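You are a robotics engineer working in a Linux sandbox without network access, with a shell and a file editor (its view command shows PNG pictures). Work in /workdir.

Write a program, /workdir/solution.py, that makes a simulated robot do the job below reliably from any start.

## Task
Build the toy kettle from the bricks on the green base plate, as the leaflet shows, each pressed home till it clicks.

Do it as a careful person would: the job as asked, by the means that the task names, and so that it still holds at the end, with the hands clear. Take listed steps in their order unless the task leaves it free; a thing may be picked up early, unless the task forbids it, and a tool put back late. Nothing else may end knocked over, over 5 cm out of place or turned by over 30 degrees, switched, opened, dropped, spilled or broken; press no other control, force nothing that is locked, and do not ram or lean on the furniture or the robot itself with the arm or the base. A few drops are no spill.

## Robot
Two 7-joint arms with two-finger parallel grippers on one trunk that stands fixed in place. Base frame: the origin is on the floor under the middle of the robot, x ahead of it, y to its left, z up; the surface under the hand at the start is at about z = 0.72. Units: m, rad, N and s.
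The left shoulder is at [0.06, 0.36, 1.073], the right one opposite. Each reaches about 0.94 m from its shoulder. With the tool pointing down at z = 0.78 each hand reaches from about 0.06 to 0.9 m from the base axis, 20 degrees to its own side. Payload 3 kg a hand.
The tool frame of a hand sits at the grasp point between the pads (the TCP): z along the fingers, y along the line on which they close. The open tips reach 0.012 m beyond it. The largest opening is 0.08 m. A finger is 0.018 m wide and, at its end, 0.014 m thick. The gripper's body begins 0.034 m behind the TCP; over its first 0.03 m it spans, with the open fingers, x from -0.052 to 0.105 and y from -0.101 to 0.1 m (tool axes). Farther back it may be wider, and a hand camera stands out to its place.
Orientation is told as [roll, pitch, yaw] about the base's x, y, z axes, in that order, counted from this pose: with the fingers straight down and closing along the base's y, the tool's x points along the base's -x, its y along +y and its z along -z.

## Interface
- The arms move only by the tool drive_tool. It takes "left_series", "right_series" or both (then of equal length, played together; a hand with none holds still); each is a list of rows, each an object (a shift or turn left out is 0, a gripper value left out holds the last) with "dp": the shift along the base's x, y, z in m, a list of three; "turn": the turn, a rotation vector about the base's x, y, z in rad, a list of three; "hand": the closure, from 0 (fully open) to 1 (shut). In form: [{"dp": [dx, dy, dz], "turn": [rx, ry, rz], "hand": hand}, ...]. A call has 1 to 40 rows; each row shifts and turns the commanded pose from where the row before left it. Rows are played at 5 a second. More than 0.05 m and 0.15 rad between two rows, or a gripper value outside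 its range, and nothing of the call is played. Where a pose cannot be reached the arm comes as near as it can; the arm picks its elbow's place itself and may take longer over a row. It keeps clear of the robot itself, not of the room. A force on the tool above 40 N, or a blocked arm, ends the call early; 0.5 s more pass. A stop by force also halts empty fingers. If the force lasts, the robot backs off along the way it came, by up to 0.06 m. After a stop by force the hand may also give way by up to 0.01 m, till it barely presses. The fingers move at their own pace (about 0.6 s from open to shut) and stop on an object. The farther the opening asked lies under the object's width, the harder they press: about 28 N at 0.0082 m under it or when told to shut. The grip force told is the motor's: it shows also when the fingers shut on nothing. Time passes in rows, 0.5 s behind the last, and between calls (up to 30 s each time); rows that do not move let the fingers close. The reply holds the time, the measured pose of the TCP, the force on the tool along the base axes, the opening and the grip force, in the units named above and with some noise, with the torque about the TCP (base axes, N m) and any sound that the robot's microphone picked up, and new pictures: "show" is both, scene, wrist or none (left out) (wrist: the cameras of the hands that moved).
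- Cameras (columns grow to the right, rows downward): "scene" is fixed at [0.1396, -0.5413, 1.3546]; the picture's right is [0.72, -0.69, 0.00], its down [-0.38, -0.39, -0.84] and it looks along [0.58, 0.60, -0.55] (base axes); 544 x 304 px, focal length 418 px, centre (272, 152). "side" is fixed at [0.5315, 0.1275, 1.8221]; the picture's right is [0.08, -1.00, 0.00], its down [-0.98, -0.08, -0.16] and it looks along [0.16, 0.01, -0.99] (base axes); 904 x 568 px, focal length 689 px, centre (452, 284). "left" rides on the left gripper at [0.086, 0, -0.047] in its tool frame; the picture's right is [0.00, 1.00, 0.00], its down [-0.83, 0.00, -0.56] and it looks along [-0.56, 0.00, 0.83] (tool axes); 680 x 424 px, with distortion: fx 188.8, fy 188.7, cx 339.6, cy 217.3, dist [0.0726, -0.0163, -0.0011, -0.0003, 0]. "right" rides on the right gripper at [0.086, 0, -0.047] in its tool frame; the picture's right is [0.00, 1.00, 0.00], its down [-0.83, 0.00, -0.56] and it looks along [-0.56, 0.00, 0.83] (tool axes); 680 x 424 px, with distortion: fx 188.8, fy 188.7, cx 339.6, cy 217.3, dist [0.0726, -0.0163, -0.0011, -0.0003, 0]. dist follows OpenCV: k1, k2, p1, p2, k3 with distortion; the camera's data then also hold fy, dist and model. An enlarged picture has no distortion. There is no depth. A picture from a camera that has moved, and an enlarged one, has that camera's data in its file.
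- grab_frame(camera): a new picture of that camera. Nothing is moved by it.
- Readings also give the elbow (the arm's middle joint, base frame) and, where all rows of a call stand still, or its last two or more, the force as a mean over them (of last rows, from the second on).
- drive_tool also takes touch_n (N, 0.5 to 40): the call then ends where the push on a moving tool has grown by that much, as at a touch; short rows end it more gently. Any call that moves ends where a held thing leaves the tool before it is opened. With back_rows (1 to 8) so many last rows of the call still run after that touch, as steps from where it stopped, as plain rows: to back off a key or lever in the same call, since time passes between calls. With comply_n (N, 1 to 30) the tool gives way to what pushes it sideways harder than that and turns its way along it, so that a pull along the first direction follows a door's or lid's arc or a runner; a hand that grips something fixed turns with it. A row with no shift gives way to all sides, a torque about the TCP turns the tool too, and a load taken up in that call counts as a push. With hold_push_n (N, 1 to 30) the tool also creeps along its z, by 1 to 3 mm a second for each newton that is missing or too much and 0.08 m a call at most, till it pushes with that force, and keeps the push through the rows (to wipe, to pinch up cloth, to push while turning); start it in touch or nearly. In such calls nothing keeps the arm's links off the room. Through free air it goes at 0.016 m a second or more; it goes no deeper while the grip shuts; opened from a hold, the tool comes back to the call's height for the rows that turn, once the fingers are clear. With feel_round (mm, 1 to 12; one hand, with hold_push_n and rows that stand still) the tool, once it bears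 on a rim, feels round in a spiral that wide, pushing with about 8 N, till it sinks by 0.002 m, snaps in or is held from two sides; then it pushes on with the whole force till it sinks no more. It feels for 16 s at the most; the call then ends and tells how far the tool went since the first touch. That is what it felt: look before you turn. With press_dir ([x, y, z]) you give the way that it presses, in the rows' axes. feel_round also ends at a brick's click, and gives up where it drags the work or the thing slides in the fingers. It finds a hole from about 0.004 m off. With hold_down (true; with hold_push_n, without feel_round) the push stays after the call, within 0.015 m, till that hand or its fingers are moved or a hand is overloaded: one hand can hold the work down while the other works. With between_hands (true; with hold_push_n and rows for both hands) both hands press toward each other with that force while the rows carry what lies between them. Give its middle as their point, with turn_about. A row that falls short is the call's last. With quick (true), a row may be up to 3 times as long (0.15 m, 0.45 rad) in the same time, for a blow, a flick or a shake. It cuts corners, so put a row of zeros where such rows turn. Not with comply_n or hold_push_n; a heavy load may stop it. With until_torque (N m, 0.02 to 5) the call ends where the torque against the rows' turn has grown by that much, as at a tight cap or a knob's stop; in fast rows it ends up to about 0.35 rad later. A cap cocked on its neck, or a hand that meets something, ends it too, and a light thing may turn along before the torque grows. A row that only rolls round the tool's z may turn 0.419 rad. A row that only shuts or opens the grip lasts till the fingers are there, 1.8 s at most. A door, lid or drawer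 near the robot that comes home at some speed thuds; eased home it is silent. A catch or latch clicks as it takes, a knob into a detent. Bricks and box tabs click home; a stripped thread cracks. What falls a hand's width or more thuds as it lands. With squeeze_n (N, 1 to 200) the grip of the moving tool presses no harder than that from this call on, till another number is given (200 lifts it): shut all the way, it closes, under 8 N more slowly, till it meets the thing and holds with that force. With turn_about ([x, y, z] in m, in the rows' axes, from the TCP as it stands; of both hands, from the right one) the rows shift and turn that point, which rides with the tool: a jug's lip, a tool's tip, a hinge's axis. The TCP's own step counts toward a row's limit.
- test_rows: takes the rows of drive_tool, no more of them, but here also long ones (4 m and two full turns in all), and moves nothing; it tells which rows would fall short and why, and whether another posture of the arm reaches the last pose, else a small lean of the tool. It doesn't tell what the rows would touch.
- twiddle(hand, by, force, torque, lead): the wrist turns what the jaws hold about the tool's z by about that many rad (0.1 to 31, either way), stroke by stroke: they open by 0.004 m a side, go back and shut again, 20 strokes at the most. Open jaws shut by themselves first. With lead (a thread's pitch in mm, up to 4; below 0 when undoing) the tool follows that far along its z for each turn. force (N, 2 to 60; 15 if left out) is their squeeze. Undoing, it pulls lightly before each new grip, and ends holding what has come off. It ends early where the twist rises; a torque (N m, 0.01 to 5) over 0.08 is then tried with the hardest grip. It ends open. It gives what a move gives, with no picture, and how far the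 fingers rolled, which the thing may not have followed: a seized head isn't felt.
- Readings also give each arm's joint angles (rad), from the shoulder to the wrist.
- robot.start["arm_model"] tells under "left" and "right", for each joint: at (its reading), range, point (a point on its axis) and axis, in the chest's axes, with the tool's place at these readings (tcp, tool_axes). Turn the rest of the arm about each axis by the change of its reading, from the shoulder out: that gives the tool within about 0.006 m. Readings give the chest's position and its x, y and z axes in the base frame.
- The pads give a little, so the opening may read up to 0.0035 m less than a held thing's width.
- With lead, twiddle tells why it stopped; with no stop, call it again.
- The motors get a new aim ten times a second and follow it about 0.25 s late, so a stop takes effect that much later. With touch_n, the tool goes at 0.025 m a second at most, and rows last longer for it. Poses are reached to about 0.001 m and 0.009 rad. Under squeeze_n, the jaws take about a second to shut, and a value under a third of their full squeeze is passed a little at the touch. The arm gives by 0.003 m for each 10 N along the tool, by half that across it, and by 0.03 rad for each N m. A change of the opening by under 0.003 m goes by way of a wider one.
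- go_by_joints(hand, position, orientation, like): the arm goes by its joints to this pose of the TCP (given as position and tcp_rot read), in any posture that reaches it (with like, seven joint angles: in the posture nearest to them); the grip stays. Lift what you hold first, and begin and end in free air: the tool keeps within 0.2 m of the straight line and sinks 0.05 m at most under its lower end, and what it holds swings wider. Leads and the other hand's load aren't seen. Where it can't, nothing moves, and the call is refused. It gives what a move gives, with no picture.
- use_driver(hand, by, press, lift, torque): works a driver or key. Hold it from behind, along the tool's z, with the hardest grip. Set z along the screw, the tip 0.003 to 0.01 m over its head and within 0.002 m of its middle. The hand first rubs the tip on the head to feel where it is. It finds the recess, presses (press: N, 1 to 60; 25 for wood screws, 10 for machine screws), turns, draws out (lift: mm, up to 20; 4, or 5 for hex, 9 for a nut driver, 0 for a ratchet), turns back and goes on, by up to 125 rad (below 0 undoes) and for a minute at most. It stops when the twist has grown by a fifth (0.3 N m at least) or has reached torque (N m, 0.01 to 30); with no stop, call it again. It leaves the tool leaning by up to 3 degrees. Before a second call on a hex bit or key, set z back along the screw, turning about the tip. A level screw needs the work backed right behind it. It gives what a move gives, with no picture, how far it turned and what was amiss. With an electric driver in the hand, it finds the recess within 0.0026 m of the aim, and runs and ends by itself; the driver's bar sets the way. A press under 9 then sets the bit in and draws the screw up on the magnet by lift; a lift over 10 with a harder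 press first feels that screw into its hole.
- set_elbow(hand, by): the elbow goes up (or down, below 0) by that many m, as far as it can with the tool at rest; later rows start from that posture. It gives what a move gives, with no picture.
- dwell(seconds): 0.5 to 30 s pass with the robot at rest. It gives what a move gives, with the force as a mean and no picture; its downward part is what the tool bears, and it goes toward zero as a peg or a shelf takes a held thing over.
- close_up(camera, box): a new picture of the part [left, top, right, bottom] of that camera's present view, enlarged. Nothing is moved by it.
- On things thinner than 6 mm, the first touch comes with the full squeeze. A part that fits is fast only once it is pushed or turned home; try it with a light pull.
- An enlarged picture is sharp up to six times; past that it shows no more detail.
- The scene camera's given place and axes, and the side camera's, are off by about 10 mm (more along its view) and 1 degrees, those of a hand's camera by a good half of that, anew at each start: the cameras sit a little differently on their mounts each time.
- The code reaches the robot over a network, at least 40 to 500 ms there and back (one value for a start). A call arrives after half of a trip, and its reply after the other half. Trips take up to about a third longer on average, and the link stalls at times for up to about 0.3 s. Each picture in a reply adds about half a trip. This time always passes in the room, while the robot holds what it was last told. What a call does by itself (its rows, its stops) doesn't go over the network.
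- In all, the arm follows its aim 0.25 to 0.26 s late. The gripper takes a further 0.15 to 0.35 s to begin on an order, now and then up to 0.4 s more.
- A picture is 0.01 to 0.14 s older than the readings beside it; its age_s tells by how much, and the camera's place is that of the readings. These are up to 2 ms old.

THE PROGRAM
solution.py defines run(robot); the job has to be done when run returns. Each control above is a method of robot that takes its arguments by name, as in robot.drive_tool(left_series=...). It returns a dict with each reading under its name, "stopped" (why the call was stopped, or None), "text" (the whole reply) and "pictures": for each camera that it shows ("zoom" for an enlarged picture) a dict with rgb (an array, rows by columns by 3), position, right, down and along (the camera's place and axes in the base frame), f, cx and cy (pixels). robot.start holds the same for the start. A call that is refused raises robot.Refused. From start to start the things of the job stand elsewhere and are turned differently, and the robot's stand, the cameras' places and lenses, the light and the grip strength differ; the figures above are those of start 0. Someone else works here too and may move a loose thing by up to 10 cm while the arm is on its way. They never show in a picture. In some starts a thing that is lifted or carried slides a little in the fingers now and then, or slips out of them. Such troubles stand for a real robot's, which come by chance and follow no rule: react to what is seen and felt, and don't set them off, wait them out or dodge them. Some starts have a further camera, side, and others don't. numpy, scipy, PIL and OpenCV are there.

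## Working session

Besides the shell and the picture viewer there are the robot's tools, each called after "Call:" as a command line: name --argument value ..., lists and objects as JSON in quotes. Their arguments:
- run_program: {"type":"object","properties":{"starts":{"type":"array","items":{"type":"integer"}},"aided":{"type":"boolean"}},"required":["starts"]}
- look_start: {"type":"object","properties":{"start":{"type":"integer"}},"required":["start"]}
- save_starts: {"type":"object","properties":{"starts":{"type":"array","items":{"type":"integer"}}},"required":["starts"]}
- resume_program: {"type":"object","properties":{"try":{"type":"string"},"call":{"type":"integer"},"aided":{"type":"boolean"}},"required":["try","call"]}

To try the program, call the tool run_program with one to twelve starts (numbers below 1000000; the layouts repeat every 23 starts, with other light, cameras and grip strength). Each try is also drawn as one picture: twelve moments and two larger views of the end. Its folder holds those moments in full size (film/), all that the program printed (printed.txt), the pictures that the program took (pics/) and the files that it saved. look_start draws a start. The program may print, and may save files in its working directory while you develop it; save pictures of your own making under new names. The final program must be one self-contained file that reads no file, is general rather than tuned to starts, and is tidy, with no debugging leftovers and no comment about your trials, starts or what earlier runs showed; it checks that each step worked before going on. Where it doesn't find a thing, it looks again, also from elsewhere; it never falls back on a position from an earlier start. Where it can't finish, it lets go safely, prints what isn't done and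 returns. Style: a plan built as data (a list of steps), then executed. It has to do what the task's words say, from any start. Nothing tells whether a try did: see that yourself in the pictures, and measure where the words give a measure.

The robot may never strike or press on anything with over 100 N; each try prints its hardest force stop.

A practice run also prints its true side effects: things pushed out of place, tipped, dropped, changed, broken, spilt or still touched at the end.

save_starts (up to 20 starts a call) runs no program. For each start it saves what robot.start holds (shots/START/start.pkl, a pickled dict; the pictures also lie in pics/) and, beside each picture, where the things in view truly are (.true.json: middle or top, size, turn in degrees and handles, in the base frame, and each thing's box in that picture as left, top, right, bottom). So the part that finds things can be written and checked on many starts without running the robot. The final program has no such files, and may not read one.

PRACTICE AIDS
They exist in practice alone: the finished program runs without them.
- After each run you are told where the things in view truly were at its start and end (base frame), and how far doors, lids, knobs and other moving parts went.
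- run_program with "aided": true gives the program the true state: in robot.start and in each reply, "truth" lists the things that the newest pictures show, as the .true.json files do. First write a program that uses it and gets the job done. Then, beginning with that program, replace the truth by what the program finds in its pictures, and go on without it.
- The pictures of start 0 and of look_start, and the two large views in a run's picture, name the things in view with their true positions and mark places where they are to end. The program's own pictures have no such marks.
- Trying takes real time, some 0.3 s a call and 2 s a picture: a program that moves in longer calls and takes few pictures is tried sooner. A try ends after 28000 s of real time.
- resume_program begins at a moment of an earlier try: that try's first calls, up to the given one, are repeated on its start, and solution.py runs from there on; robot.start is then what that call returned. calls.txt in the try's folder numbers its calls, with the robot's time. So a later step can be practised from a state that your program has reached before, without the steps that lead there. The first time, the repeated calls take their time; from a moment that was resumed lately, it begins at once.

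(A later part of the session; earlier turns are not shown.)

Call:
run_program --starts '[76,77,78,79,80,81,82,83,84,85,86,87]'

```text
start 76: the program ran to its end; ended at 639 s after 346 calls; force stops 0; side effects: none; picture: runs/028_start76/film.png
truly, at the start (base frame, m): green base plate middle [0.732, 0.085, 0.725], turned -77.0 degrees; red two-by-six brick middle [0.774, -0.22, 0.732], turned -85.0 degrees; red two-by-eight brick middle [0.765, 0.283, 0.732], turned -98.0 degrees; white two-by-two brick middle [0.832, -0.106, 0.732], turned 72.0 degrees; red two-by-two sloped brick middle [0.848, 0.436, 0.732], turned -63.0 degrees; red two-by-two sloped brick middle [0.837, 0.254, 0.732], turned 73.0 degrees; red two-by-two sloped brick middle [0.735, 0.403, 0.732], turned -94.0 degrees; yellow two-by-two building plate middle [0.624, -0.106, 0.725], turned -115.0 degrees; blue one-by-two brick middle [0.66, 0.342, 0.732], turned 77.0 degrees; blue one-by-two brick middle [0.699, 0.464, 0.732], turned 100.0 degrees; blue two-by-four arch brick middle [0.757, -0.09, 0.732], turned -74.0 degrees; yellow two-by-two building plate middle [0.681, 0.265, 0.725], turned 74.0 degrees
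truly, at the end (base frame, m): green base plate middle [0.725, 0.092, 0.725], turned -80.0 degrees; red two-by-six brick middle [0.723, 0.108, 0.738], turned -80.0 degrees; red two-by-eight brick middle [0.725, 0.092, 0.757], turned -80.0 degrees; white two-by-two brick middle [0.723, 0.108, 0.777], turned 10.0 degrees; red two-by-two sloped brick middle [0.728, 0.077, 0.777], turned -80.0 degrees; red two-by-two sloped brick middle [0.717, 0.14, 0.777], turned 100.0 degrees; red two-by-two sloped brick middle [0.734, 0.045, 0.777], turned 100.0 degrees; yellow two-by-two building plate middle [0.723, 0.108, 0.789], turned -80.0 degrees; blue one-by-two brick middle [0.719, 0.132, 0.796], turned 10.0 degrees; blue one-by-two brick middle [0.727, 0.085, 0.796], turned 10.0 degrees; blue two-by-four arch brick middle [0.723, 0.108, 0.815], turned -80.0 degrees; yellow two-by-two building plate middle [0.736, 0.029, 0.789], turned 10.0 degrees
! bring the parts and the plate within reach: the red xsix is not where it was
! set the white xtwo at column 4: the model is not where it was
The kettle is built.

start 77: the program ran to its end; ended at 705 s after 359 calls; force stops 0; side effects: none; picture: runs/028_start77/film.png
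truly, at the start (base frame, m): green base plate middle [0.77, 0.049, 0.725], turned -75.0 degrees; red two-by-six brick middle [0.834, -0.204, 0.732], turned -116.0 degrees; red two-by-eight brick middle [0.756, 0.359, 0.732], turned -67.0 degrees; white two-by-two brick middle [0.866, -0.11, 0.732], turned 54.0 degrees; red two-by-two sloped brick middle [0.907, 0.397, 0.732], turned -106.0 degrees; red two-by-two sloped brick middle [0.841, 0.288, 0.732], turned 124.0 degrees; red two-by-two sloped brick middle [0.846, 0.373, 0.732], turned -98.0 degrees; yellow two-by-two building plate middle [0.628, -0.116, 0.725], turned -69.0 degrees; blue one-by-two brick middle [0.634, 0.348, 0.732], turned 107.0 degrees; blue one-by-two brick middle [0.718, 0.461, 0.732], turned 72.0 degrees; blue two-by-four arch brick middle [0.656, -0.028, 0.732], turned -102.0 degrees; yellow two-by-two building plate middle [0.694, 0.258, 0.725], turned 98.0 degrees
truly, at the end (base frame, m): green base plate middle [0.77, 0.05, 0.725], turned -74.0 degrees; red two-by-six brick middle [0.766, 0.066, 0.738], turned -74.0 degrees; red two-by-eight brick middle [0.77, 0.05, 0.757], turned -74.0 degrees; white two-by-two brick middle [0.766, 0.066, 0.776], turned 16.0 degrees; red two-by-two sloped brick middle [0.774, 0.035, 0.776], turned -74.0 degrees; red two-by-two sloped brick middle [0.757, 0.097, 0.777], turned 106.0 degrees; red two-by-two sloped brick middle [0.783, 0.004, 0.776], turned 106.0 degrees; yellow two-by-two building plate middle [0.766, 0.066, 0.789], turned -75.0 degrees; blue one-by-two brick middle [0.772, 0.043, 0.796], turned 16.0 degrees; blue one-by-two brick middle [0.759, 0.089, 0.796], turned 16.0 degrees; blue two-by-four arch brick middle [0.766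, 0.066, 0.815], turned -74.0 degrees; yellow two-by-two building plate middle [0.787, -0.011, 0.789], turned 106.0 degrees
! set the red xeight at column 2: the red xeight is not as it should be in the fingers
The kettle is built.

start 78: the program ran to its end; ended at 610 s after 355 calls; force stops 1, the hardest at 40 N; side effects: none; picture: runs/028_start78/film.png
truly, at the start (base frame, m): green base plate middle [0.752, 0.068, 0.725], turned -70.0 degrees; red two-by-six brick middle [0.772, -0.282, 0.732], turned -85.0 degrees; red two-by-eight brick middle [0.757, 0.321, 0.732], turned -79.0 degrees; white two-by-two brick middle [0.785, -0.064, 0.732], turned 107.0 degrees; red two-by-two sloped brick middle [0.838, 0.483, 0.732], turned -87.0 degrees; red two-by-two sloped brick middle [0.769, 0.208, 0.732], turned 113.0 degrees; red two-by-two sloped brick middle [0.824, 0.356, 0.732], turned -116.0 degrees; yellow two-by-two building plate middle [0.706, -0.135, 0.725], turned -114.0 degrees; blue one-by-two brick middle [0.638, 0.276, 0.732], turned 110.0 degrees; blue one-by-two brick middle [0.669, 0.41, 0.732], turned 108.0 degrees; blue two-by-four arch brick middle [0.771, -0.137, 0.732], turned -81.0 degrees; yellow two-by-two building plate middle [0.692, 0.248, 0.725], turned 93.0 degrees
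truly, at the end (base frame, m): green base plate middle [0.751, 0.069, 0.725], turned -70.0 degrees; red two-by-six brick middle [0.746, 0.084, 0.738], turned -70.0 degrees; red two-by-eight brick middle [0.751, 0.069, 0.757], turned -70.0 degrees; white two-by-two brick middle [0.746, 0.084, 0.776], turned 110.0 degrees; red two-by-two sloped brick middle [0.757, 0.054, 0.777], turned -70.0 degrees; red two-by-two sloped brick middle [0.735, 0.114, 0.777], turned 110.0 degrees; red two-by-two sloped brick middle [0.767, 0.024, 0.777], turned 110.0 degrees; yellow two-by-two building plate middle [0.746, 0.084, 0.789], turned -70.0 degrees; blue one-by-two brick middle [0.754, 0.062, 0.796], turned 20.0 degrees; blue one-by-two brick middle [0.738, 0.107, 0.796], turned 19.0 degrees; blue two-by-four arch brick middle [0.746, 0.084, 0.815], turned -71.0 degrees; yellow two-by-two building plate middle [0.773, 0.009, 0.789], turned 110.0 degrees
! bring the parts and the plate within reach: the part slipped out of the fingers
The kettle is built.

start 79: the program ran to its end; ended at 672 s after 351 calls; force stops 1, the hardest at 40 N; side effects: none; picture: runs/028_start79/film.png
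truly, at the start (base frame, m): green base plate middle [0.798, 0.08, 0.725], turned -59.0 degrees; red two-by-six brick middle [0.68, -0.256, 0.732], turned -63.0 degrees; red two-by-eight brick middle [0.757, 0.267, 0.732], turned -82.0 degrees; white two-by-two brick middle [0.782, -0.112, 0.732], turned 78.0 degrees; red two-by-two sloped brick middle [0.859, 0.461, 0.732], turned -85.0 degrees; red two-by-two sloped brick middle [0.845, 0.27, 0.732], turned 75.0 degrees; red two-by-two sloped brick middle [0.748, 0.411, 0.732], turned -98.0 degrees; yellow two-by-two building plate middle [0.731, -0.051, 0.725], turned -110.0 degrees; blue one-by-two brick middle [0.675, 0.387, 0.732], turned 59.0 degrees; blue one-by-two brick middle [0.763, 0.501, 0.732], turned 100.0 degrees; blue two-by-four arch brick middle [0.64, -0.036, 0.732], turned -107.0 degrees; yellow two-by-two building plate middle [0.674, 0.218, 0.725], turned 116.0 degrees
truly, at the end (base frame, m): green base plate middle [0.796, 0.081, 0.725], turned -57.0 degrees; red two-by-six brick middle [0.788, 0.094, 0.738], turned -57.0 degrees; red two-by-eight brick middle [0.796, 0.081, 0.757], turned -57.0 degrees; white two-by-two brick middle [0.788, 0.094, 0.776], turned 33.0 degrees; red two-by-two sloped brick middle [0.805, 0.067, 0.776], turned -57.0 degrees; red two-by-two sloped brick middle [0.77, 0.121, 0.776], turned 123.0 degrees; red two-by-two sloped brick middle [0.822, 0.041, 0.776], turned 123.0 degrees; yellow two-by-two building plate middle [0.831, 0.027, 0.789], turned 123.0 degrees; blue one-by-two brick middle [0.775, 0.115, 0.796], turned 33.0 degrees; blue one-by-two brick middle [0.801, 0.074, 0.796], turned 33.0 degrees; blue two-by-four arch brick middle [0.788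, 0.094, 0.815], turned -57.0 degrees; yellow two-by-two building plate middle [0.788, 0.094, 0.789], turned 123.0 degrees
The kettle is built.

start 80: the program ran to its end; ended at 605 s after 346 calls; force stops 0; side effects: none; picture: runs/028_start80/film.png
truly, at the start (base frame, m): green base plate middle [0.782, 0.086, 0.725], turned -70.0 degrees; red two-by-six brick middle [0.802, -0.246, 0.732], turned -91.0 degrees; red two-by-eight brick middle [0.735, 0.398, 0.732], turned -91.0 degrees; white two-by-two brick middle [0.848, -0.103, 0.732], turned 96.0 degrees; red two-by-two sloped brick middle [0.925, 0.392, 0.732], turned -59.0 degrees; red two-by-two sloped brick middle [0.801, 0.245, 0.732], turned 103.0 degrees; red two-by-two sloped brick middle [0.81, 0.404, 0.732], turned -112.0 degrees; yellow two-by-two building plate middle [0.696, -0.141, 0.725], turned -81.0 degrees; blue one-by-two brick middle [0.676, 0.348, 0.732], turned 120.0 degrees; blue one-by-two brick middle [0.657, 0.441, 0.732], turned 122.0 degrees; blue two-by-four arch brick middle [0.757, -0.09, 0.732], turned -105.0 degrees; yellow two-by-two building plate middle [0.727, 0.284, 0.725], turned 126.0 degrees
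truly, at the end (base frame, m): green base plate middle [0.782, 0.087, 0.725], turned -72.0 degrees; red two-by-six brick middle [0.777, 0.102, 0.738], turned -72.0 degrees; red two-by-eight brick middle [0.782, 0.087, 0.757], turned -72.0 degrees; white two-by-two brick middle [0.777, 0.102, 0.777], turned -162.0 degrees; red two-by-two sloped brick middle [0.787, 0.072, 0.777], turned -72.0 degrees; red two-by-two sloped brick middle [0.767, 0.133, 0.777], turned 108.0 degrees; red two-by-two sloped brick middle [0.797, 0.041, 0.777], turned 108.0 degrees; yellow two-by-two building plate middle [0.802, 0.026, 0.789], turned -72.0 degrees; blue one-by-two brick middle [0.785, 0.079, 0.796], turned 18.0 degrees; blue one-by-two brick middle [0.77, 0.125, 0.796], turned 18.0 degrees; blue two-by-four arch brick middle [0.777, 0.102, 0.815], turned -72.0 degrees; yellow two-by-two building plate middle [0.777, 0.102, 0.789], turned 108.0 degrees
The kettle is built.

start 81: the program ran to its end; ended at 804 s after 408 calls; force stops 0; side effects: none; picture: runs/028_start81/film.png
truly, at the start (base frame, m): green base plate middle [0.819, 0.113, 0.725], turned -85.0 degrees; red two-by-six brick middle [0.668, -0.258, 0.732], turned -81.0 degrees; red two-by-eight brick middle [0.885, 0.329, 0.732], turned -95.0 degrees; white two-by-two brick middle [0.794, -0.031, 0.732], turned 68.0 degrees; red two-by-two sloped brick middle [0.772, 0.435, 0.732], turned -96.0 degrees; red two-by-two sloped brick middle [0.725, 0.217, 0.732], turned 53.0 degrees; red two-by-two sloped brick middle [0.783, 0.355, 0.732], turned -99.0 degrees; yellow two-by-two building plate middle [0.718, -0.151, 0.725], turned -94.0 degrees; blue one-by-two brick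 middle [0.686, 0.373, 0.732], turned 56.0 degrees; blue one-by-two brick middle [0.644, 0.364, 0.732], turned 77.0 degrees; blue two-by-four arch brick middle [0.718, 0.006, 0.732], turned -99.0 degrees; yellow two-by-two building plate middle [0.641, 0.183, 0.725], turned 118.0 degrees
truly, at the end (base frame, m): green base plate middle [0.82, 0.114, 0.725], turned -83.0 degrees; red two-by-six brick middle [0.818, 0.129, 0.738], turned -83.0 degrees; red two-by-eight brick middle [0.82, 0.114, 0.757], turned -83.0 degrees; white two-by-two brick middle [0.818, 0.129, 0.777], turned 97.0 degrees; red two-by-two sloped brick middle [0.826, 0.066, 0.777], turned 97.0 degrees; red two-by-two sloped brick middle [0.815, 0.161, 0.777], turned 97.0 degrees; red two-by-two sloped brick middle [0.822, 0.098, 0.777], turned -83.0 degrees; yellow two-by-two building plate middle [0.828, 0.05, 0.789], turned -83.0 degrees; blue one-by-two brick middle [0.816, 0.153, 0.796], turned 7.0 degrees; blue one-by-two brick middle [0.821, 0.106, 0.796], turned 7.0 degrees; blue two-by-four arch brick middle [0.818, 0.13, 0.815], turned 97.0 degrees; yellow two-by-two building plate middle [0.818, 0.129, 0.789], turned 97.0 degrees
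! set the red xsix at column 2: the model is not where it was
The kettle is built.

start 82: the program ran to its end; ended at 616 s after 365 calls; force stops 0; side effects: none; picture: runs/028_start82/film.png
truly, at the start (base frame, m): green base plate middle [0.76, 0.098, 0.725], turned -108.0 degrees; red two-by-six brick middle [0.847, -0.264, 0.732], turned -95.0 degrees; red two-by-eight brick middle [0.751, 0.424, 0.732], turned -69.0 degrees; white two-by-two brick middle [0.853, -0.042, 0.732], turned 60.0 degrees; red two-by-two sloped brick middle [0.893, 0.35, 0.732], turned -52.0 degrees; red two-by-two sloped brick middle [0.756, 0.223, 0.732], turned 77.0 degrees; red two-by-two sloped brick middle [0.811, 0.268, 0.732], turned -73.0 degrees; yellow two-by-two building plate middle [0.639, -0.121, 0.725], turned -109.0 degrees; blue one-by-two brick middle [0.614, 0.363, 0.732], turned 92.0 degrees; blue one-by-two brick middle [0.641, 0.413, 0.732], turned 114.0 degrees; blue two-by-four arch brick middle [0.752, -0.104, 0.732], turned -99.0 degrees; yellow two-by-two building plate middle [0.715, 0.309, 0.725], turned 110.0 degrees
truly, at the end (base frame, m): green base plate middle [0.756, 0.11, 0.725], turned -108.0 degrees; red two-by-six brick middle [0.76, 0.125, 0.738], turned -108.0 degrees; red two-by-eight brick middle [0.756, 0.11, 0.757], turned -108.0 degrees; white two-by-two brick middle [0.76, 0.125, 0.776], turned -18.0 degrees; red two-by-two sloped brick middle [0.751, 0.095, 0.776], turned -108.0 degrees; red two-by-two sloped brick middle [0.77, 0.156, 0.777], turned 72.0 degrees; red two-by-two sloped brick middle [0.741, 0.065, 0.776], turned 72.0 degrees; yellow two-by-two building plate middle [0.736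, 0.049, 0.789], turned -107.0 degrees; blue one-by-two brick middle [0.768, 0.148, 0.796], turned -18.0 degrees; blue one-by-two brick middle [0.753, 0.103, 0.796], turned -18.0 degrees; blue two-by-four arch brick middle [0.76, 0.125, 0.815], turned -108.0 degrees; yellow two-by-two building plate middle [0.76, 0.125, 0.789], turned 72.0 degrees
! set the red xeight at column 2: the red xeight is not as it should be in the fingers
The kettle is built.

start 83: the program ran to its end; ended at 620 s after 349 calls; force stops 1, the hardest at 40 N; side effects: none; picture: runs/028_start83/film.png
truly, at the start (base frame, m): green base plate middle [0.756, 0.113, 0.725], turned -96.0 degrees; red two-by-six brick middle [0.73, -0.283, 0.732], turned -91.0 degrees; red two-by-eight brick middle [0.765, 0.415, 0.732], turned -96.0 degrees; white two-by-two brick middle [0.799, -0.119, 0.732], turned 69.0 degrees; red two-by-two sloped brick middle [0.88, 0.409, 0.732], turned -100.0 degrees; red two-by-two sloped brick middle [0.763, 0.229, 0.732], turned 94.0 degrees; red two-by-two sloped brick middle [0.83, 0.295, 0.732], turned -125.0 degrees; yellow two-by-two building plate middle [0.648, -0.097, 0.725], turned -100.0 degrees; blue one-by-two brick middle [0.662, 0.342, 0.732], turned 72.0 degrees; blue one-by-two brick middle [0.616, 0.36, 0.732], turned 114.0 degrees; blue two-by-four arch brick middle [0.752, -0.046, 0.732], turned -85.0 degrees; yellow two-by-two building plate middle [0.626, 0.194, 0.725], turned 63.0 degrees; toy kettle leaflet middle [0.988, 0.059, 0.853], turned -94.0 degrees
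truly, at the end (base frame, m): green base plate middle [0.743, 0.13, 0.725], turned -97.0 degrees; red two-by-six brick middle [0.745, 0.145, 0.738], turned -97.0 degrees; red two-by-eight brick middle [0.743, 0.13, 0.757], turned -97.0 degrees; white two-by-two brick middle [0.745, 0.145, 0.777], turned 82.0 degrees; red two-by-two sloped brick middle [0.741, 0.114, 0.776], turned -97.0 degrees; red two-by-two sloped brick middle [0.749, 0.177, 0.777], turned 83.0 degrees; red two-by-two sloped brick middle [0.737, 0.082, 0.776], turned 83.0 degrees; yellow two-by-two building plate middle [0.745, 0.145, 0.789], turned -98.0 degrees; blue one-by-two brick middle [0.748, 0.169, 0.796], turned -8.0 degrees; blue one-by-two brick middle [0.742, 0.122, 0.796], turned -7.0 degrees; blue two-by-four arch brick middle [0.745, 0.145, 0.815], turned 83.0 degrees; yellow two-by-two building plate middle [0.735, 0.066, 0.789], turned -7.0 degrees
! set the yellow xtwo plate at column 4: the model is not where it was
The kettle is built.

start 84: the program ran to its end; ended at 790 s after 451 calls; force stops 2, the hardest at 40 N; side effects: none; picture: runs/028_start84/film.png
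truly, at the start (base frame, m): green base plate middle [0.78, 0.089, 0.725], turned -88.0 degrees; red two-by-six brick middle [0.773, -0.243, 0.732], turned -82.0 degrees; red two-by-eight brick middle [0.768, 0.368, 0.732], turned -87.0 degrees; white two-by-two brick middle [0.864, -0.034, 0.732], turned 81.0 degrees; red two-by-two sloped brick middle [0.849, 0.436, 0.732], turned -87.0 degrees; red two-by-two sloped brick middle [0.913, 0.279, 0.732], turned 115.0 degrees; red two-by-two sloped brick middle [0.794, 0.269, 0.732], turned -73.0 degrees; yellow two-by-two building plate middle [0.63, 0.008, 0.725], turned -106.0 degrees; blue one-by-two brick middle [0.642, 0.366, 0.732], turned 105.0 degrees; blue one-by-two brick middle [0.67, 0.421, 0.732], turned 96.0 degrees; blue two-by-four arch brick middle [0.751, -0.119, 0.732], turned -77.0 degrees; yellow two-by-two building plate middle [0.665, 0.295, 0.725], turned 83.0 degrees
truly, at the end (base frame, m): green base plate middle [0.781, 0.09, 0.725], turned -84.0 degrees; red two-by-six brick middle [0.779, 0.105, 0.738], turned -84.0 degrees; red two-by-eight brick middle [0.781, 0.09, 0.757], turned -84.0 degrees; white two-by-two brick middle [0.779, 0.105, 0.776], turned 6.0 degrees; red two-by-two sloped brick middle [0.785, 0.042, 0.777], turned 96.0 degrees; red two-by-two sloped brick middle [0.776, 0.137, 0.776], turned 96.0 degrees; red two-by-two sloped brick middle [0.782, 0.074, 0.776], turned -84.0 degrees; yellow two-by-two building plate middle [0.787, 0.026, 0.789], turned 6.0 degrees; blue one-by-two brick middle [0.781, 0.082, 0.796], turned 6.0 degrees; blue one-by-two brick middle [0.776, 0.129, 0.796], turned 6.0 degrees; blue two-by-four arch brick middle [0.779, 0.105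, 0.815], turned -84.0 degrees; yellow two-by-two building plate middle [0.779, 0.105, 0.789], turned 6.0 degrees
! set the red sloped at column 6: the model is not where it was
! set the yellow xtwo plate at column 4: the model is not where it was
! set the blue one-by-two at column 6: the blue one-by-two is not in its place
The kettle is built.

start 85: the program ran to its end; ended at 766 s after 399 calls; force stops 0; side effects: none; picture: runs/028_start85/film.png
truly, at the start (base frame, m): green base plate middle [0.769, 0.077, 0.725], turned -104.0 degrees; red two-by-six brick middle [0.739, -0.258, 0.732], turned -101.0 degrees; red two-by-eight brick middle [0.733, 0.406, 0.732], turned -97.0 degrees; white two-by-two brick middle [0.838, -0.125, 0.732], turned 106.0 degrees; red two-by-two sloped brick middle [0.879, 0.426, 0.732], turned -114.0 degrees; red two-by-two sloped brick middle [0.807, 0.213, 0.732], turned 100.0 degrees; red two-by-two sloped brick middle [0.796, 0.336, 0.732], turned -122.0 degrees; yellow two-by-two building plate middle [0.64, -0.035, 0.725], turned -85.0 degrees; blue one-by-two brick middle [0.745, 0.292, 0.732], turned 102.0 degrees; blue one-by-two brick middle [0.663, 0.47, 0.732], turned 91.0 degrees; blue two-by-four arch brick middle [0.768, -0.087, 0.732], turned -92.0 degrees; yellow two-by-two building plate middle [0.634, 0.182, 0.725], turned 67.0 degrees
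truly, at the end (base frame, m): green base plate middle [0.768, 0.081, 0.725], turned -104.0 degrees; red two-by-six brick middle [0.772, 0.097, 0.738], turned -104.0 degrees; red two-by-eight brick middle [0.768, 0.081, 0.757], turned -104.0 degrees; white two-by-two brick middle [0.772, 0.097, 0.777], turned 76.0 degrees; red two-by-two sloped brick middle [0.765, 0.066, 0.777], turned -104.0 degrees; red two-by-two sloped brick middle [0.78, 0.128, 0.777], turned 76.0 degrees; red two-by-two sloped brick middle [0.757, 0.035, 0.776], turned 76.0 degrees; yellow two-by-two building plate middle [0.753, 0.019, 0.789], turned 166.0 degrees; blue one-by-two brick middle [0.767, 0.074, 0.796], turned -14.0 degrees; blue one-by-two brick middle [0.778, 0.12, 0.796], turned -14.0 degrees; blue two-by-four arch brick middle [0.772, 0.097, 0.815], turned 76.0 degrees; yellow two-by-two building plate middle [0.772, 0.097, 0.789], turned -14.0 degrees
! set the red sloped at column 6: the part slipped out of the fingers
The kettle is built.

start 86: the program ran to its end; ended at 708 s after 387 calls; force stops 1, the hardest at 40 N; side effects: none; picture: runs/028_start86/film.png
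truly, at the start (base frame, m): green base plate middle [0.77, 0.098, 0.725], turned -74.0 degrees; red two-by-six brick middle [0.741, -0.255, 0.732], turned -88.0 degrees; red two-by-eight brick middle [0.75, 0.427, 0.732], turned -66.0 degrees; white two-by-two brick middle [0.817, -0.145, 0.732], turned 73.0 degrees; red two-by-two sloped brick middle [0.885, 0.398, 0.732], turned -115.0 degrees; red two-by-two sloped brick middle [0.835, 0.222, 0.732], turned 97.0 degrees; red two-by-two sloped brick middle [0.837, 0.299, 0.732], turned -81.0 degrees; yellow two-by-two building plate middle [0.696, -0.041, 0.725], turned -91.0 degrees; blue one-by-two brick middle [0.745, 0.261, 0.732], turned 93.0 degrees; blue one-by-two brick middle [0.632, 0.339, 0.732], turned 74.0 degrees; blue two-by-four arch brick middle [0.752, -0.132, 0.732], turned -96.0 degrees; yellow two-by-two building plate middle [0.758, 0.315, 0.725], turned 71.0 degrees
truly, at the end (base frame, m): green base plate middle [0.77, 0.097, 0.725], turned -76.0 degrees; red two-by-six brick middle [0.766, 0.112, 0.738], turned -76.0 degrees; red two-by-eight brick middle [0.77, 0.097, 0.757], turned -76.0 degrees; white two-by-two brick middle [0.766, 0.112, 0.777], turned 104.0 degrees; red two-by-two sloped brick middle [0.782, 0.05, 0.777], turned 104.0 degrees; red two-by-two sloped brick middle [0.758, 0.143, 0.777], turned 104.0 degrees; red two-by-two sloped brick middle [0.774, 0.081, 0.777], turned -76.0 degrees; yellow two-by-two building plate middle [0.766, 0.112, 0.789], turned -76.0 degrees; blue one-by-two brick middle [0.772, 0.089, 0.796], turned 14.0 degrees; blue one-by-two brick middle [0.76, 0.136, 0.796], turned 14.0 degrees; blue two-by-four arch brick middle [0.766,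 0.113, 0.815], turned -76.0 degrees; yellow two-by-two building plate middle [0.786, 0.035, 0.789], turned 14.0 degrees
! bring the parts and the plate within reach: the red sloped is not where it was
The kettle is built.

start 87: the program ran to its end; ended at 637 s after 359 calls; force stops 0; side effects: none; picture: runs/028_start87/film.png
truly, at the start (base frame, m): green base plate middle [0.746, 0.114, 0.725], turned -92.0 degrees; red two-by-six brick middle [0.787, -0.251, 0.732], turned -57.0 degrees; red two-by-eight brick middle [0.768, 0.336, 0.732], turned -88.0 degrees; white two-by-two brick middle [0.786, -0.054, 0.732], turned 101.0 degrees; red two-by-two sloped brick middle [0.921, 0.403, 0.732], turned -77.0 degrees; red two-by-two sloped brick middle [0.867, 0.252, 0.732], turned 118.0 degrees; red two-by-two sloped brick middle [0.838, 0.319, 0.732], turned -72.0 degrees; yellow two-by-two building plate middle [0.743, -0.136, 0.725], turned -71.0 degrees; blue one-by-two brick middle [0.673, 0.371, 0.732], turned 103.0 degrees; blue one-by-two brick middle [0.702, 0.444, 0.732], turned 128.0 degrees; blue two-by-four arch brick middle [0.63, -0.087, 0.732], turned -72.0 degrees; yellow two-by-two building plate middle [0.654, 0.312, 0.725], turned 109.0 degrees
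truly, at the end (base frame, m): green base plate middle [0.75, 0.122, 0.725], turned -94.0 degrees; red two-by-six brick middle [0.751, 0.138, 0.738], turned -94.0 degrees; red two-by-eight brick middle [0.75, 0.122, 0.757], turned -94.0 degrees; white two-by-two brick middle [0.751, 0.138, 0.777], turned 86.0 degrees; red two-by-two sloped brick middle [0.746, 0.074, 0.776], turned 86.0 degrees; red two-by-two sloped brick middle [0.753, 0.17, 0.777], turned 86.0 degrees; red two-by-two sloped brick middle [0.748, 0.106, 0.777], turned -94.0 degrees; yellow two-by-two building plate middle [0.751, 0.138, 0.789], turned -94.0 degrees; blue one-by-two brick middle [0.752, 0.162, 0.796], turned -4.0 degrees; blue one-by-two brick middle [0.749, 0.114, 0.796], turned -4.0 degrees; blue two-by-four arch brick middle [0.751, 0.138, 0.815], turned -94.0 degrees; yellow two-by-two building plate middle [0.745, 0.058, 0.789], turned 86.0 degrees
! set the red sloped at column 8: the red sloped is not as it should be in the fingers
The kettle is built.
```

```bash
cd /workdir; cp -r src src_v4; for s in 76 77 78 79 80 81 82 83 84 85 86 87; do echo "== $s $(tail -1 runs/028_start$s/log.txt)"; W=230 ./L 028_start$s | grep -B2 "PRINT Setback" | cut -c1-200 | grep -v "^--" | grep "PRINT\|fit" ; W=260 ./L 028_start$s | grep -i "force on\|blocked\|above" | cut -c1-260; done
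```

```text
== 76  638.4 #346 END real 1156 cpu 55
#62 PRINT Setback while trying to bring the parts and the plate within reach: the red two-by-six brick is not where it was
#168 PRINT model 0.86
#168 PRINT Setback while trying to set the white two-by-two brick at column 4: the model is not where it was
== 77  704.8 #359 END real 1125 cpu 60
#139 PRINT Setback while trying to set the red two-by-eight brick at column 2: the red two-by-eight brick is not as it should be in the fingers
== 78  610.0 #355 END real 986 cpu 59
#67 PRINT Setback while trying to bring the parts and the plate within reach: the part slipped out of the fingers
#155 . l 4 [717. 94.4 762.3] err [6.18 -2.09 20.3] [-0.39 -1.18 -0.06] F [-0.3, 0.3, -0.3] o0.0 heard: click stops so far: 1, the hardest at 40 N stopped in row 4 (left hand): the force on the tool passed its limit at 40 N (the readings are from after the stop
== 79  671.8 #351 END real 1070 cpu 59
#175 . l 3 [722.3 117.8 781.4] err [5.53 -2.86 20.72] [-0.39 -1.33 -0.18] F [0.1, 0.6, 1.1] o0.0 heard: click stops so far: 1, the hardest at 40 N stopped in row 3 (left hand): the force on the tool passed its limit at 40 N (the readings are from after the sto
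== 80  605.3 #346 END real 1020 cpu 59
== 81  803.7 #408 END real 1172 cpu 65
#148 PRINT model 0.87
#148 PRINT Setback while trying to set the red two-by-six brick at column 2: the model is not where it was
== 82  616.5 #365 END real 1130 cpu 61
#140 fit red two-by q0.50 [3.81 10.94 4.77]
#140 PRINT Setback while trying to set the red two-by-eight brick at column 2: the red two-by-eight brick is not as it should be in the fingers
== 83  619.8 #349 END real 1123 cpu 55
#254 PRINT model 0.26
#254 PRINT Setback while trying to set the yellow two-by-two plate at column 4: the model is not where it was
#126 . l 4 [757.7 127.4 762.3] err [6.21 -2.6 18.72] [-0.4 -1.13 -0.11] F [-0.7, -0.1, 0.9] o4.0 heard: click stops so far: 1, the hardest at 40 N stopped in row 4 (left hand): the force on the tool passed its limit at 40 N (the readings are from after the sto
== 84  790.1 #451 END real 1255 cpu 85
#229 PRINT model 0.31
#229 PRINT Setback while trying to set the red sloped brick at column 6: the model is not where it was
#251 PRINT model 0.12
#251 PRINT Setback while trying to set the yellow two-by-two plate at column 4: the model is not where it was
#338 PRINT stands blue one-by-two brick 0.31 [0.58 -0.26 6.49]
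#338 PRINT Setback while trying to set the blue one-by-two brick at column 6: the blue one-by-two brick is not in its place
#142 . l 4 [754.1 115.8 762.2] err [7.11 -2.36 20.06] [-0.44 -1.24 -0.01] F [-1.3, 0.4, 5.3] o0.3 heard: click stops so far: 1, the hardest at 40 N stopped in row 3 (left hand): the force on the tool passed its limit at 40 N (the readings are from after the st
#171 . l 4 [754.4 116.9 781.4] err [7.06 -0.82 22.66] [-0.32 -1.23 0.] F [0.7, 0.4, 1.0] o0.0 heard: click stops so far: 2, the hardest at 40 N stopped in row 4 (left hand): the force on the tool passed its limit at 40 N (the readings are from after the stop)
== 85  766.1 #399 END real 1134 cpu 77
#211 PRINT Setback while trying to set the red sloped brick at column 6: the part slipped out of the fingers
== 86  707.9 #387 END real 1096 cpu 69
#111 PRINT Setback while trying to bring the parts and the plate within reach: the red sloped brick is not where it was
#167 . l 4 [738.2 124. 762.2] err [6.34 -1.6 17.92] [-0.46 -1.13 -0.18] F [-0.3, 0.3, 3.8] o0.2 heard: click stops so far: 1, the hardest at 40 N stopped in row 4 (left hand): the force on the tool passed its limit at 40 N (the readings are from after the stop
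== 87  636.7 #359 END real 1128 cpu 56
#257 fit red sloped q0.54 [0.02 -1.21 -0.35]
#257 fit red sloped q0.53 [-0.22 -5.03 -0.27]
#257 PRINT Setback while trying to set the red sloped brick at column 8: the red sloped brick is not as it should be in the fingers
```

View /workdir/runs/028_start84/film.png

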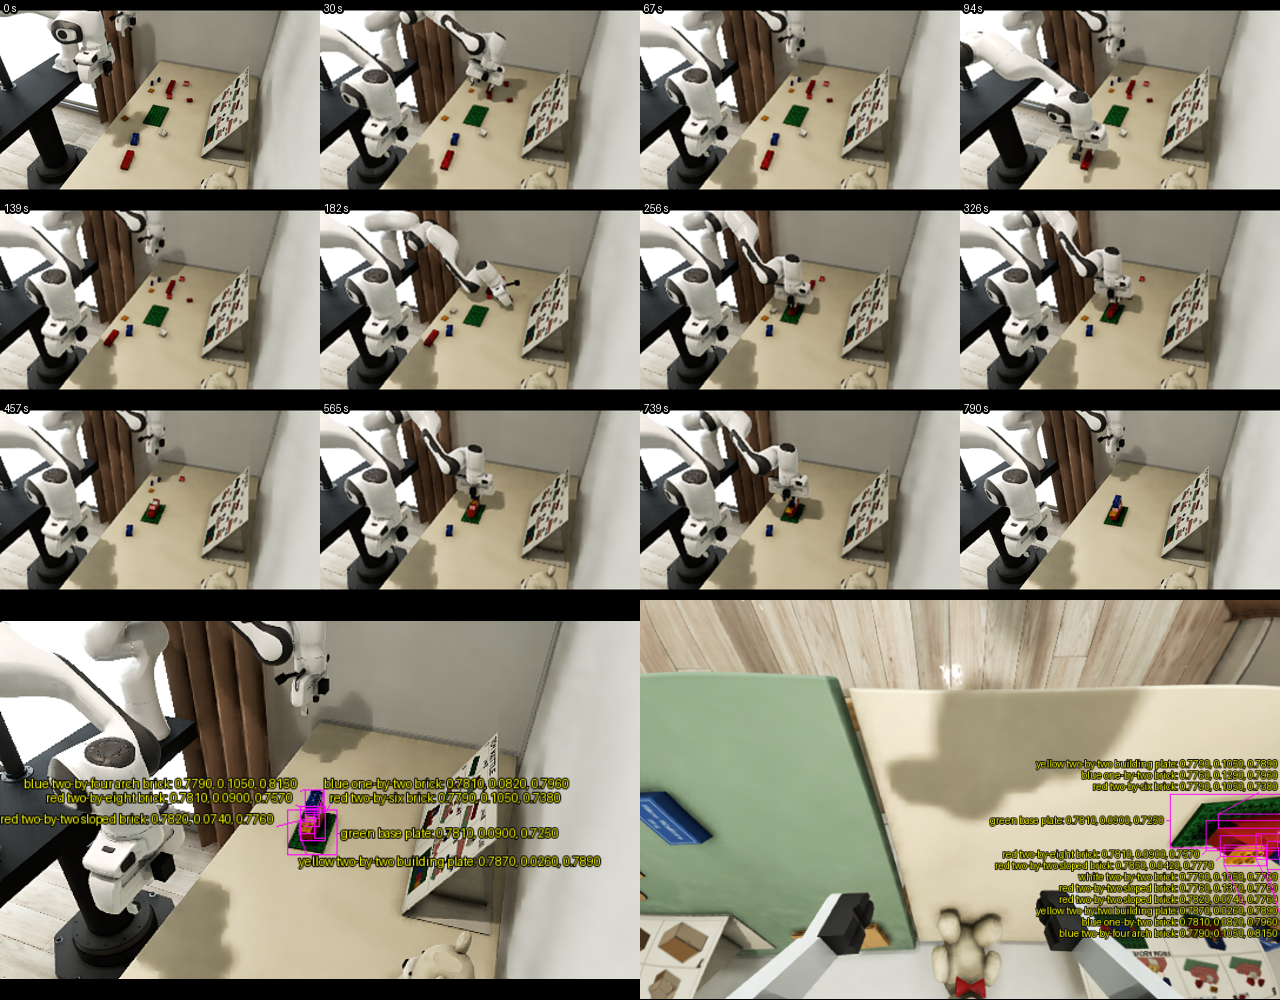

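```bash
cd /workdir; echo 76; W=200 ./L 028_start76 160 172 | cut -c1-200; echo 81; W=200 ./L 028_start81 144 152; echo 83;  W=200 ./L 028_start83 246 260
```

```text
76
#160 . l 10 [629.7 -167.6 790.5] err [0.83 -1.78 -0.1] [0.28 0.12 -0.06] F [-0.1, 0.0, -0.4] o41.6 
#160 inspect left .. 0.0350
#161 look left v51 f471
#161 -> [<white two-by-t [629.81 -165.17 720.2] 44.4 q0.95>] 
#162 . l 3 [631. -165.1 762.6] err [1.19 0.07 -0.4] [-0.2 0.04 0.06] F [-0.1, 0.5, -0.6] o41.6 
#163 . l 7 {'touch_n': 5.0} [629.8 -163.3 736.5] err [-0.01 1.87 0.9] [-0.2 0.04 0.06] F [0.1, -1.0, -0.2] o41.6 
#164 . l 2 [629.9 -163.1 736.7] err [0.09 2.07 1.1] [-0.16 0. 0.06] F [0.1, 0.2, 1.5] o30.9 
#164 seat <white two-by-t c3>
#165 . l 17 [724.3 103. 810.6] err [0.47 3.31 0.89] [-0.03 -0.12 0.22] F [0.3, -0.4, -0.5] o30.9 rel [-3.11 1.2 29.1] rot [0.11 -0.06 0.22]
#165 aim_at <green base pla [727.56 82.69 720.2] -77.6 q0.00> <red two-by-six [724.13 98.32 726.6] -77.6 q0.00> <red two-by-eig [727.56 82.69 745.8] -77.6 q0.00>
#166 look left v52 f252
#166 fit white two- q0.86 [0.71 -0.15 -0.1]
#166 fit white two- q0.88 [0.82 -0.75 -0.42]
#166 measure_model [<white two-by-t [725.15 101.07 794.49] -77.5 q0.86>]
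#166 PRINT model 0.85
#166 -> [727.85 82.55 720.2] -77.6
#166 -> rel [-3.01 1.61 29.] rot [0.15 -0. 0.17] held [-1.71 0.66 16.61] [-0.03 0.06 0.07]
#167 . l 3 [722.5 100.9 792.1] err [-0.91 1.18 0.3] [-0.07 -0.22 -0.35] F [-0.1, -0.2, 0.4] o30.9 rel [-1.31 -0.59 10.5] rot [0.2 -0.12 -0.35]
#167 aim_at <white two-by-t [724.42 98.18 765.] -77.6 q0.00>
#168 look left v53 f408
#168 fit white two- q0.87 [0.17 -0.34 -0.13]
#168 fit white two- q0.88 [0.19 -0.5 -0.26]
#168 measure_model [<white two-by-t [723.59 98.84 775.89] -78.1 q0.87>]
#168 PRINT model 0.86
#168 PRINT Setback while trying to set the white two-by-two brick at column 4: the model is not where it was
#168 recover
#169 . l 5 [722.4 99.5 845.1] err [-1.01 -0.22 -1.7] [0.14 0.17 0.17] F [-0.1, 0.3, 0.1] o30.9 
#169 refind_model
#170 . l 15 [657.6 385.9 938.9] err [-2.4 -4.1 -1.3] [-0. -0.17 -0.11] F [-0.7, -0.4, 0.2] o30.9 
#171 . r 17 [721.2 22.6 877.2] err [0.33 -1.91 0.48] [0.09 0.14 -0.09] F [0.3, -0.8, 1.2] o40.9 
#172 look right v54 f407
81
#144 . l 2 [627. -167.5 739.2] err [-0.26 -1.01 0.72] [0. 0. 0.1] F [0.1, 0.2, -0.1] o30.9 
#144 seat <red two-by-six c1>
#145 . l 21 [757.1 145.7 775.2] err [-0.9 -1.86 1.4] [0.01 -0.11 -0.09] F [-0.2, 0.2, -0.3] o30.9 rel [1.74 -1.08 29.6] rot [0.11 -0. -0.09]
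#145 aim_at <green base pla [759.78 132.68 719.08] -83.2 q0.00>
#146 look left v50 f250
#146 fit red two-by q0.91 [-0.01 0.23 0.22]
#146 fit red two-by q0.90 [-0.01 0.52 0.46]
#146 measure_model [<red two-by-six [756.9 146.89 755.22] -83.3 q0.91>]
#146 PRINT model 0.91
#146 -> [759.46 132.68 719.08] -83.2
#146 -> rel [1.56 -0.75 29.82] rot [0.12 -0.06 -0.06] held [1.24 0.02 19.9] [-0.01 -0.06 -0.03]
#147 . l 3 [757.7 147. 755.5] err [-0.01 -0.32 -0.08] [-0.04 -0.13 -0.06] F [-0.2, 0.4, 0.5] o30.9 rel [0.34 -0. 10.12] rot [0.12 -0.06 -0.06]
#147 aim_at <red two-by-six [757.57 148.57 725.48] -83.2 q0.00>
#148 look left v51 f299
#148 fit red two-by q0.91 [-0.01 0.19 0.17]
#148 fit red two-by q0.91 [-0.01 0.31 0.26]
#148 measure_model [<red two-by-six [757.4 148.29 735.98] -83.3 q0.91>]
#148 PRINT model 0.87
#148 PRINT Setback while trying to set the red two-by-six brick at column 2: the model is not where it was
#148 recover
#149 . l 5 [757.9 146.9 810.] err [0.19 -0.42 -0.58] [-0.04 -0.13 -0.06] F [-0.2, -1.2, 0.2] o30.9 
#149 refind_model
#150 . l 15 [659. 390.4 939.4] err [-1. 0.4 0.32] [0. -0.11 0.17] F [0.8, 0.1, -0.9] o30.9 
#151 . r 17 [704.4 45.8 874.8] err [-1.61 -0.66 -0.64] [0. 0. -0.01] F [0.9, -0.7, 0.2] o41.1 
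#152 look right v52 f430
83
#246 look left v69 f574
#246 fit yellow two q0.89 [0.04 0.01 -0.02]
#246 fit yellow two q0.89 [0.07 0.22 0.05]
#246 measure_model [<yellow two-by- [753.13 132.64 794.35] -96.9 q0.89>]
#246 PRINT model 0.82
#246 -> [751.21 117.23 719.92] -97.0
#246 -> rel [-0. 0.4 10.37] rot [-0.25 0.01 0.18] held [-1.51 0.12 14.52] [-0.03 0.13 0.07]
#247 . l 3 [753.7 133.5 804.] err [0.46 -1.16 -0.13] [0.06 0.36 0.12] F [-0.3, -0.3, -0.3] o30.7 rel [1.09 0.5 5.57] rot [-0.37 0.01 0.12] stops so far: 1, the hardest at 40 N
#248 . l 29 [751.5 136.9 799.] err [1.03 1.34 6.1] [-0.37 -0.57 -0.16] F [2.0, 1.1, 9.1] o30.7 rel [-1.97 -2.03 0.57] rot [-0.08 -0.16 -0.16] stops so far: 1, the hardest at 40 N
#249 . l 5 [751.2 137.1 798.2] err [2.2 1.06 10.45] [-0.38 -0.69 -0.16] F [2.0, -0.4, 15.4] o30.7 rel [-2.13 -2.32 -0.23] rot [0.03 -0.16 -0.16] heard: click stops so far: 1, the hardest at 40 N
#250 . l 3 [750.2 139.7 798.3] err [-1. 2.6 0.1] [-0.15 0.1 -0.16] F [0.2, -0.7, 0.8] o30.7 rel [-4.59 -3.66 -0.13] rot [-0.08 -0.16 -0.16] stops so far: 1, the hardest at 40 N
#250 PRINT seat yellow two-by-two plate True -0.23
#251 . l 2 [750.6 139.7 798.3] err [-0.6 2.6 0.1] [-0.15 0.1 -0.16] F [-0.8, 0.3, -0.1] o40.9 stops so far: 1, the hardest at 40 N
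#252 . l 4 [749.7 137.3 853.1] err [-1.5 0.2 -0.1] [-0.15 0.1 -0.16] F [-0.6, -0.9, 0.7] o40.9 stops so far: 1, the hardest at 40 N
#253 . l 3 [752.8 132.9 853.1] err [-0.37 -0.21 0.48] [-0.09 -0.28 -0.03] F [0.0, 0.5, 0.1] o40.9 stops so far: 1, the hardest at 40 N
#254 look left v70 f448
#254 measure_model [<yellow two-by- [753.17 133.11 783.92] -97.0 q0.00>] <yellow two-by- c3>
#254 PRINT model 0.26
#254 PRINT Setback while trying to set the yellow two-by-two plate at column 4: the model is not where it was
#254 recover
#254 refind_model
#255 . l 4 [755.1 166.5 877.4] err [-2.28 0.6 0.95] [-0.09 -0.28 -0.03] F [-0.1, -0.6, -0.1] o40.9 stops so far: 1, the hardest at 40 N
#256 look left v71 f379
#257 look left v72 f550
#257 measure_model []
#257 PRINT model 0.72
#257 -> [748.83 122.66 719.92] -97.1
#257 -> [-0. 0.01 0.] 
#257 SNAP 257 step 9
#257 build <yellow two-by- c3>
#258 . l 3 [748.2 140.2 851.9] err [-2.59 1.66 -0.72] [-0.27 0.15 -0.06] F [-0.3, 0.0, -0.7] o40.9 stops so far: 1, the hardest at 40 N
#259 look left v73 f450
#259 measure_model [<yellow two-by- [750.79 138.54 783.92] -97.1 q0.00>] <yellow two-by- c3>
#259 PRINT model 0.77
#259 -> [748.89 122.68 719.92] -97.0
#259 PRINT stands yellow two-by-two plate 0.85 [-0.05 0.17 0.63]
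#259 SNAP 259 step 10
#259 build <red sloped bri c7>
#259 search_fallen 0
#259 search_fallen 1
#259 SNAP 259 step 10
#259 take left <red sloped bri [829.9 295.15 719.92] -125.7 q0.76> <grip c0.0 [0. 0. 15.4] sw[0. -0. 0.] y180 o42>
#260 . l 25 [830.4 293.5 790.3] err [0.5 -1.65 -0.02] [0.17 0.23 -0.06] F [0.2, -0.4, -1.2] o41.8 stops so far: 1, the hardest at 40 N
#260 inspect left .. 0.0350
```

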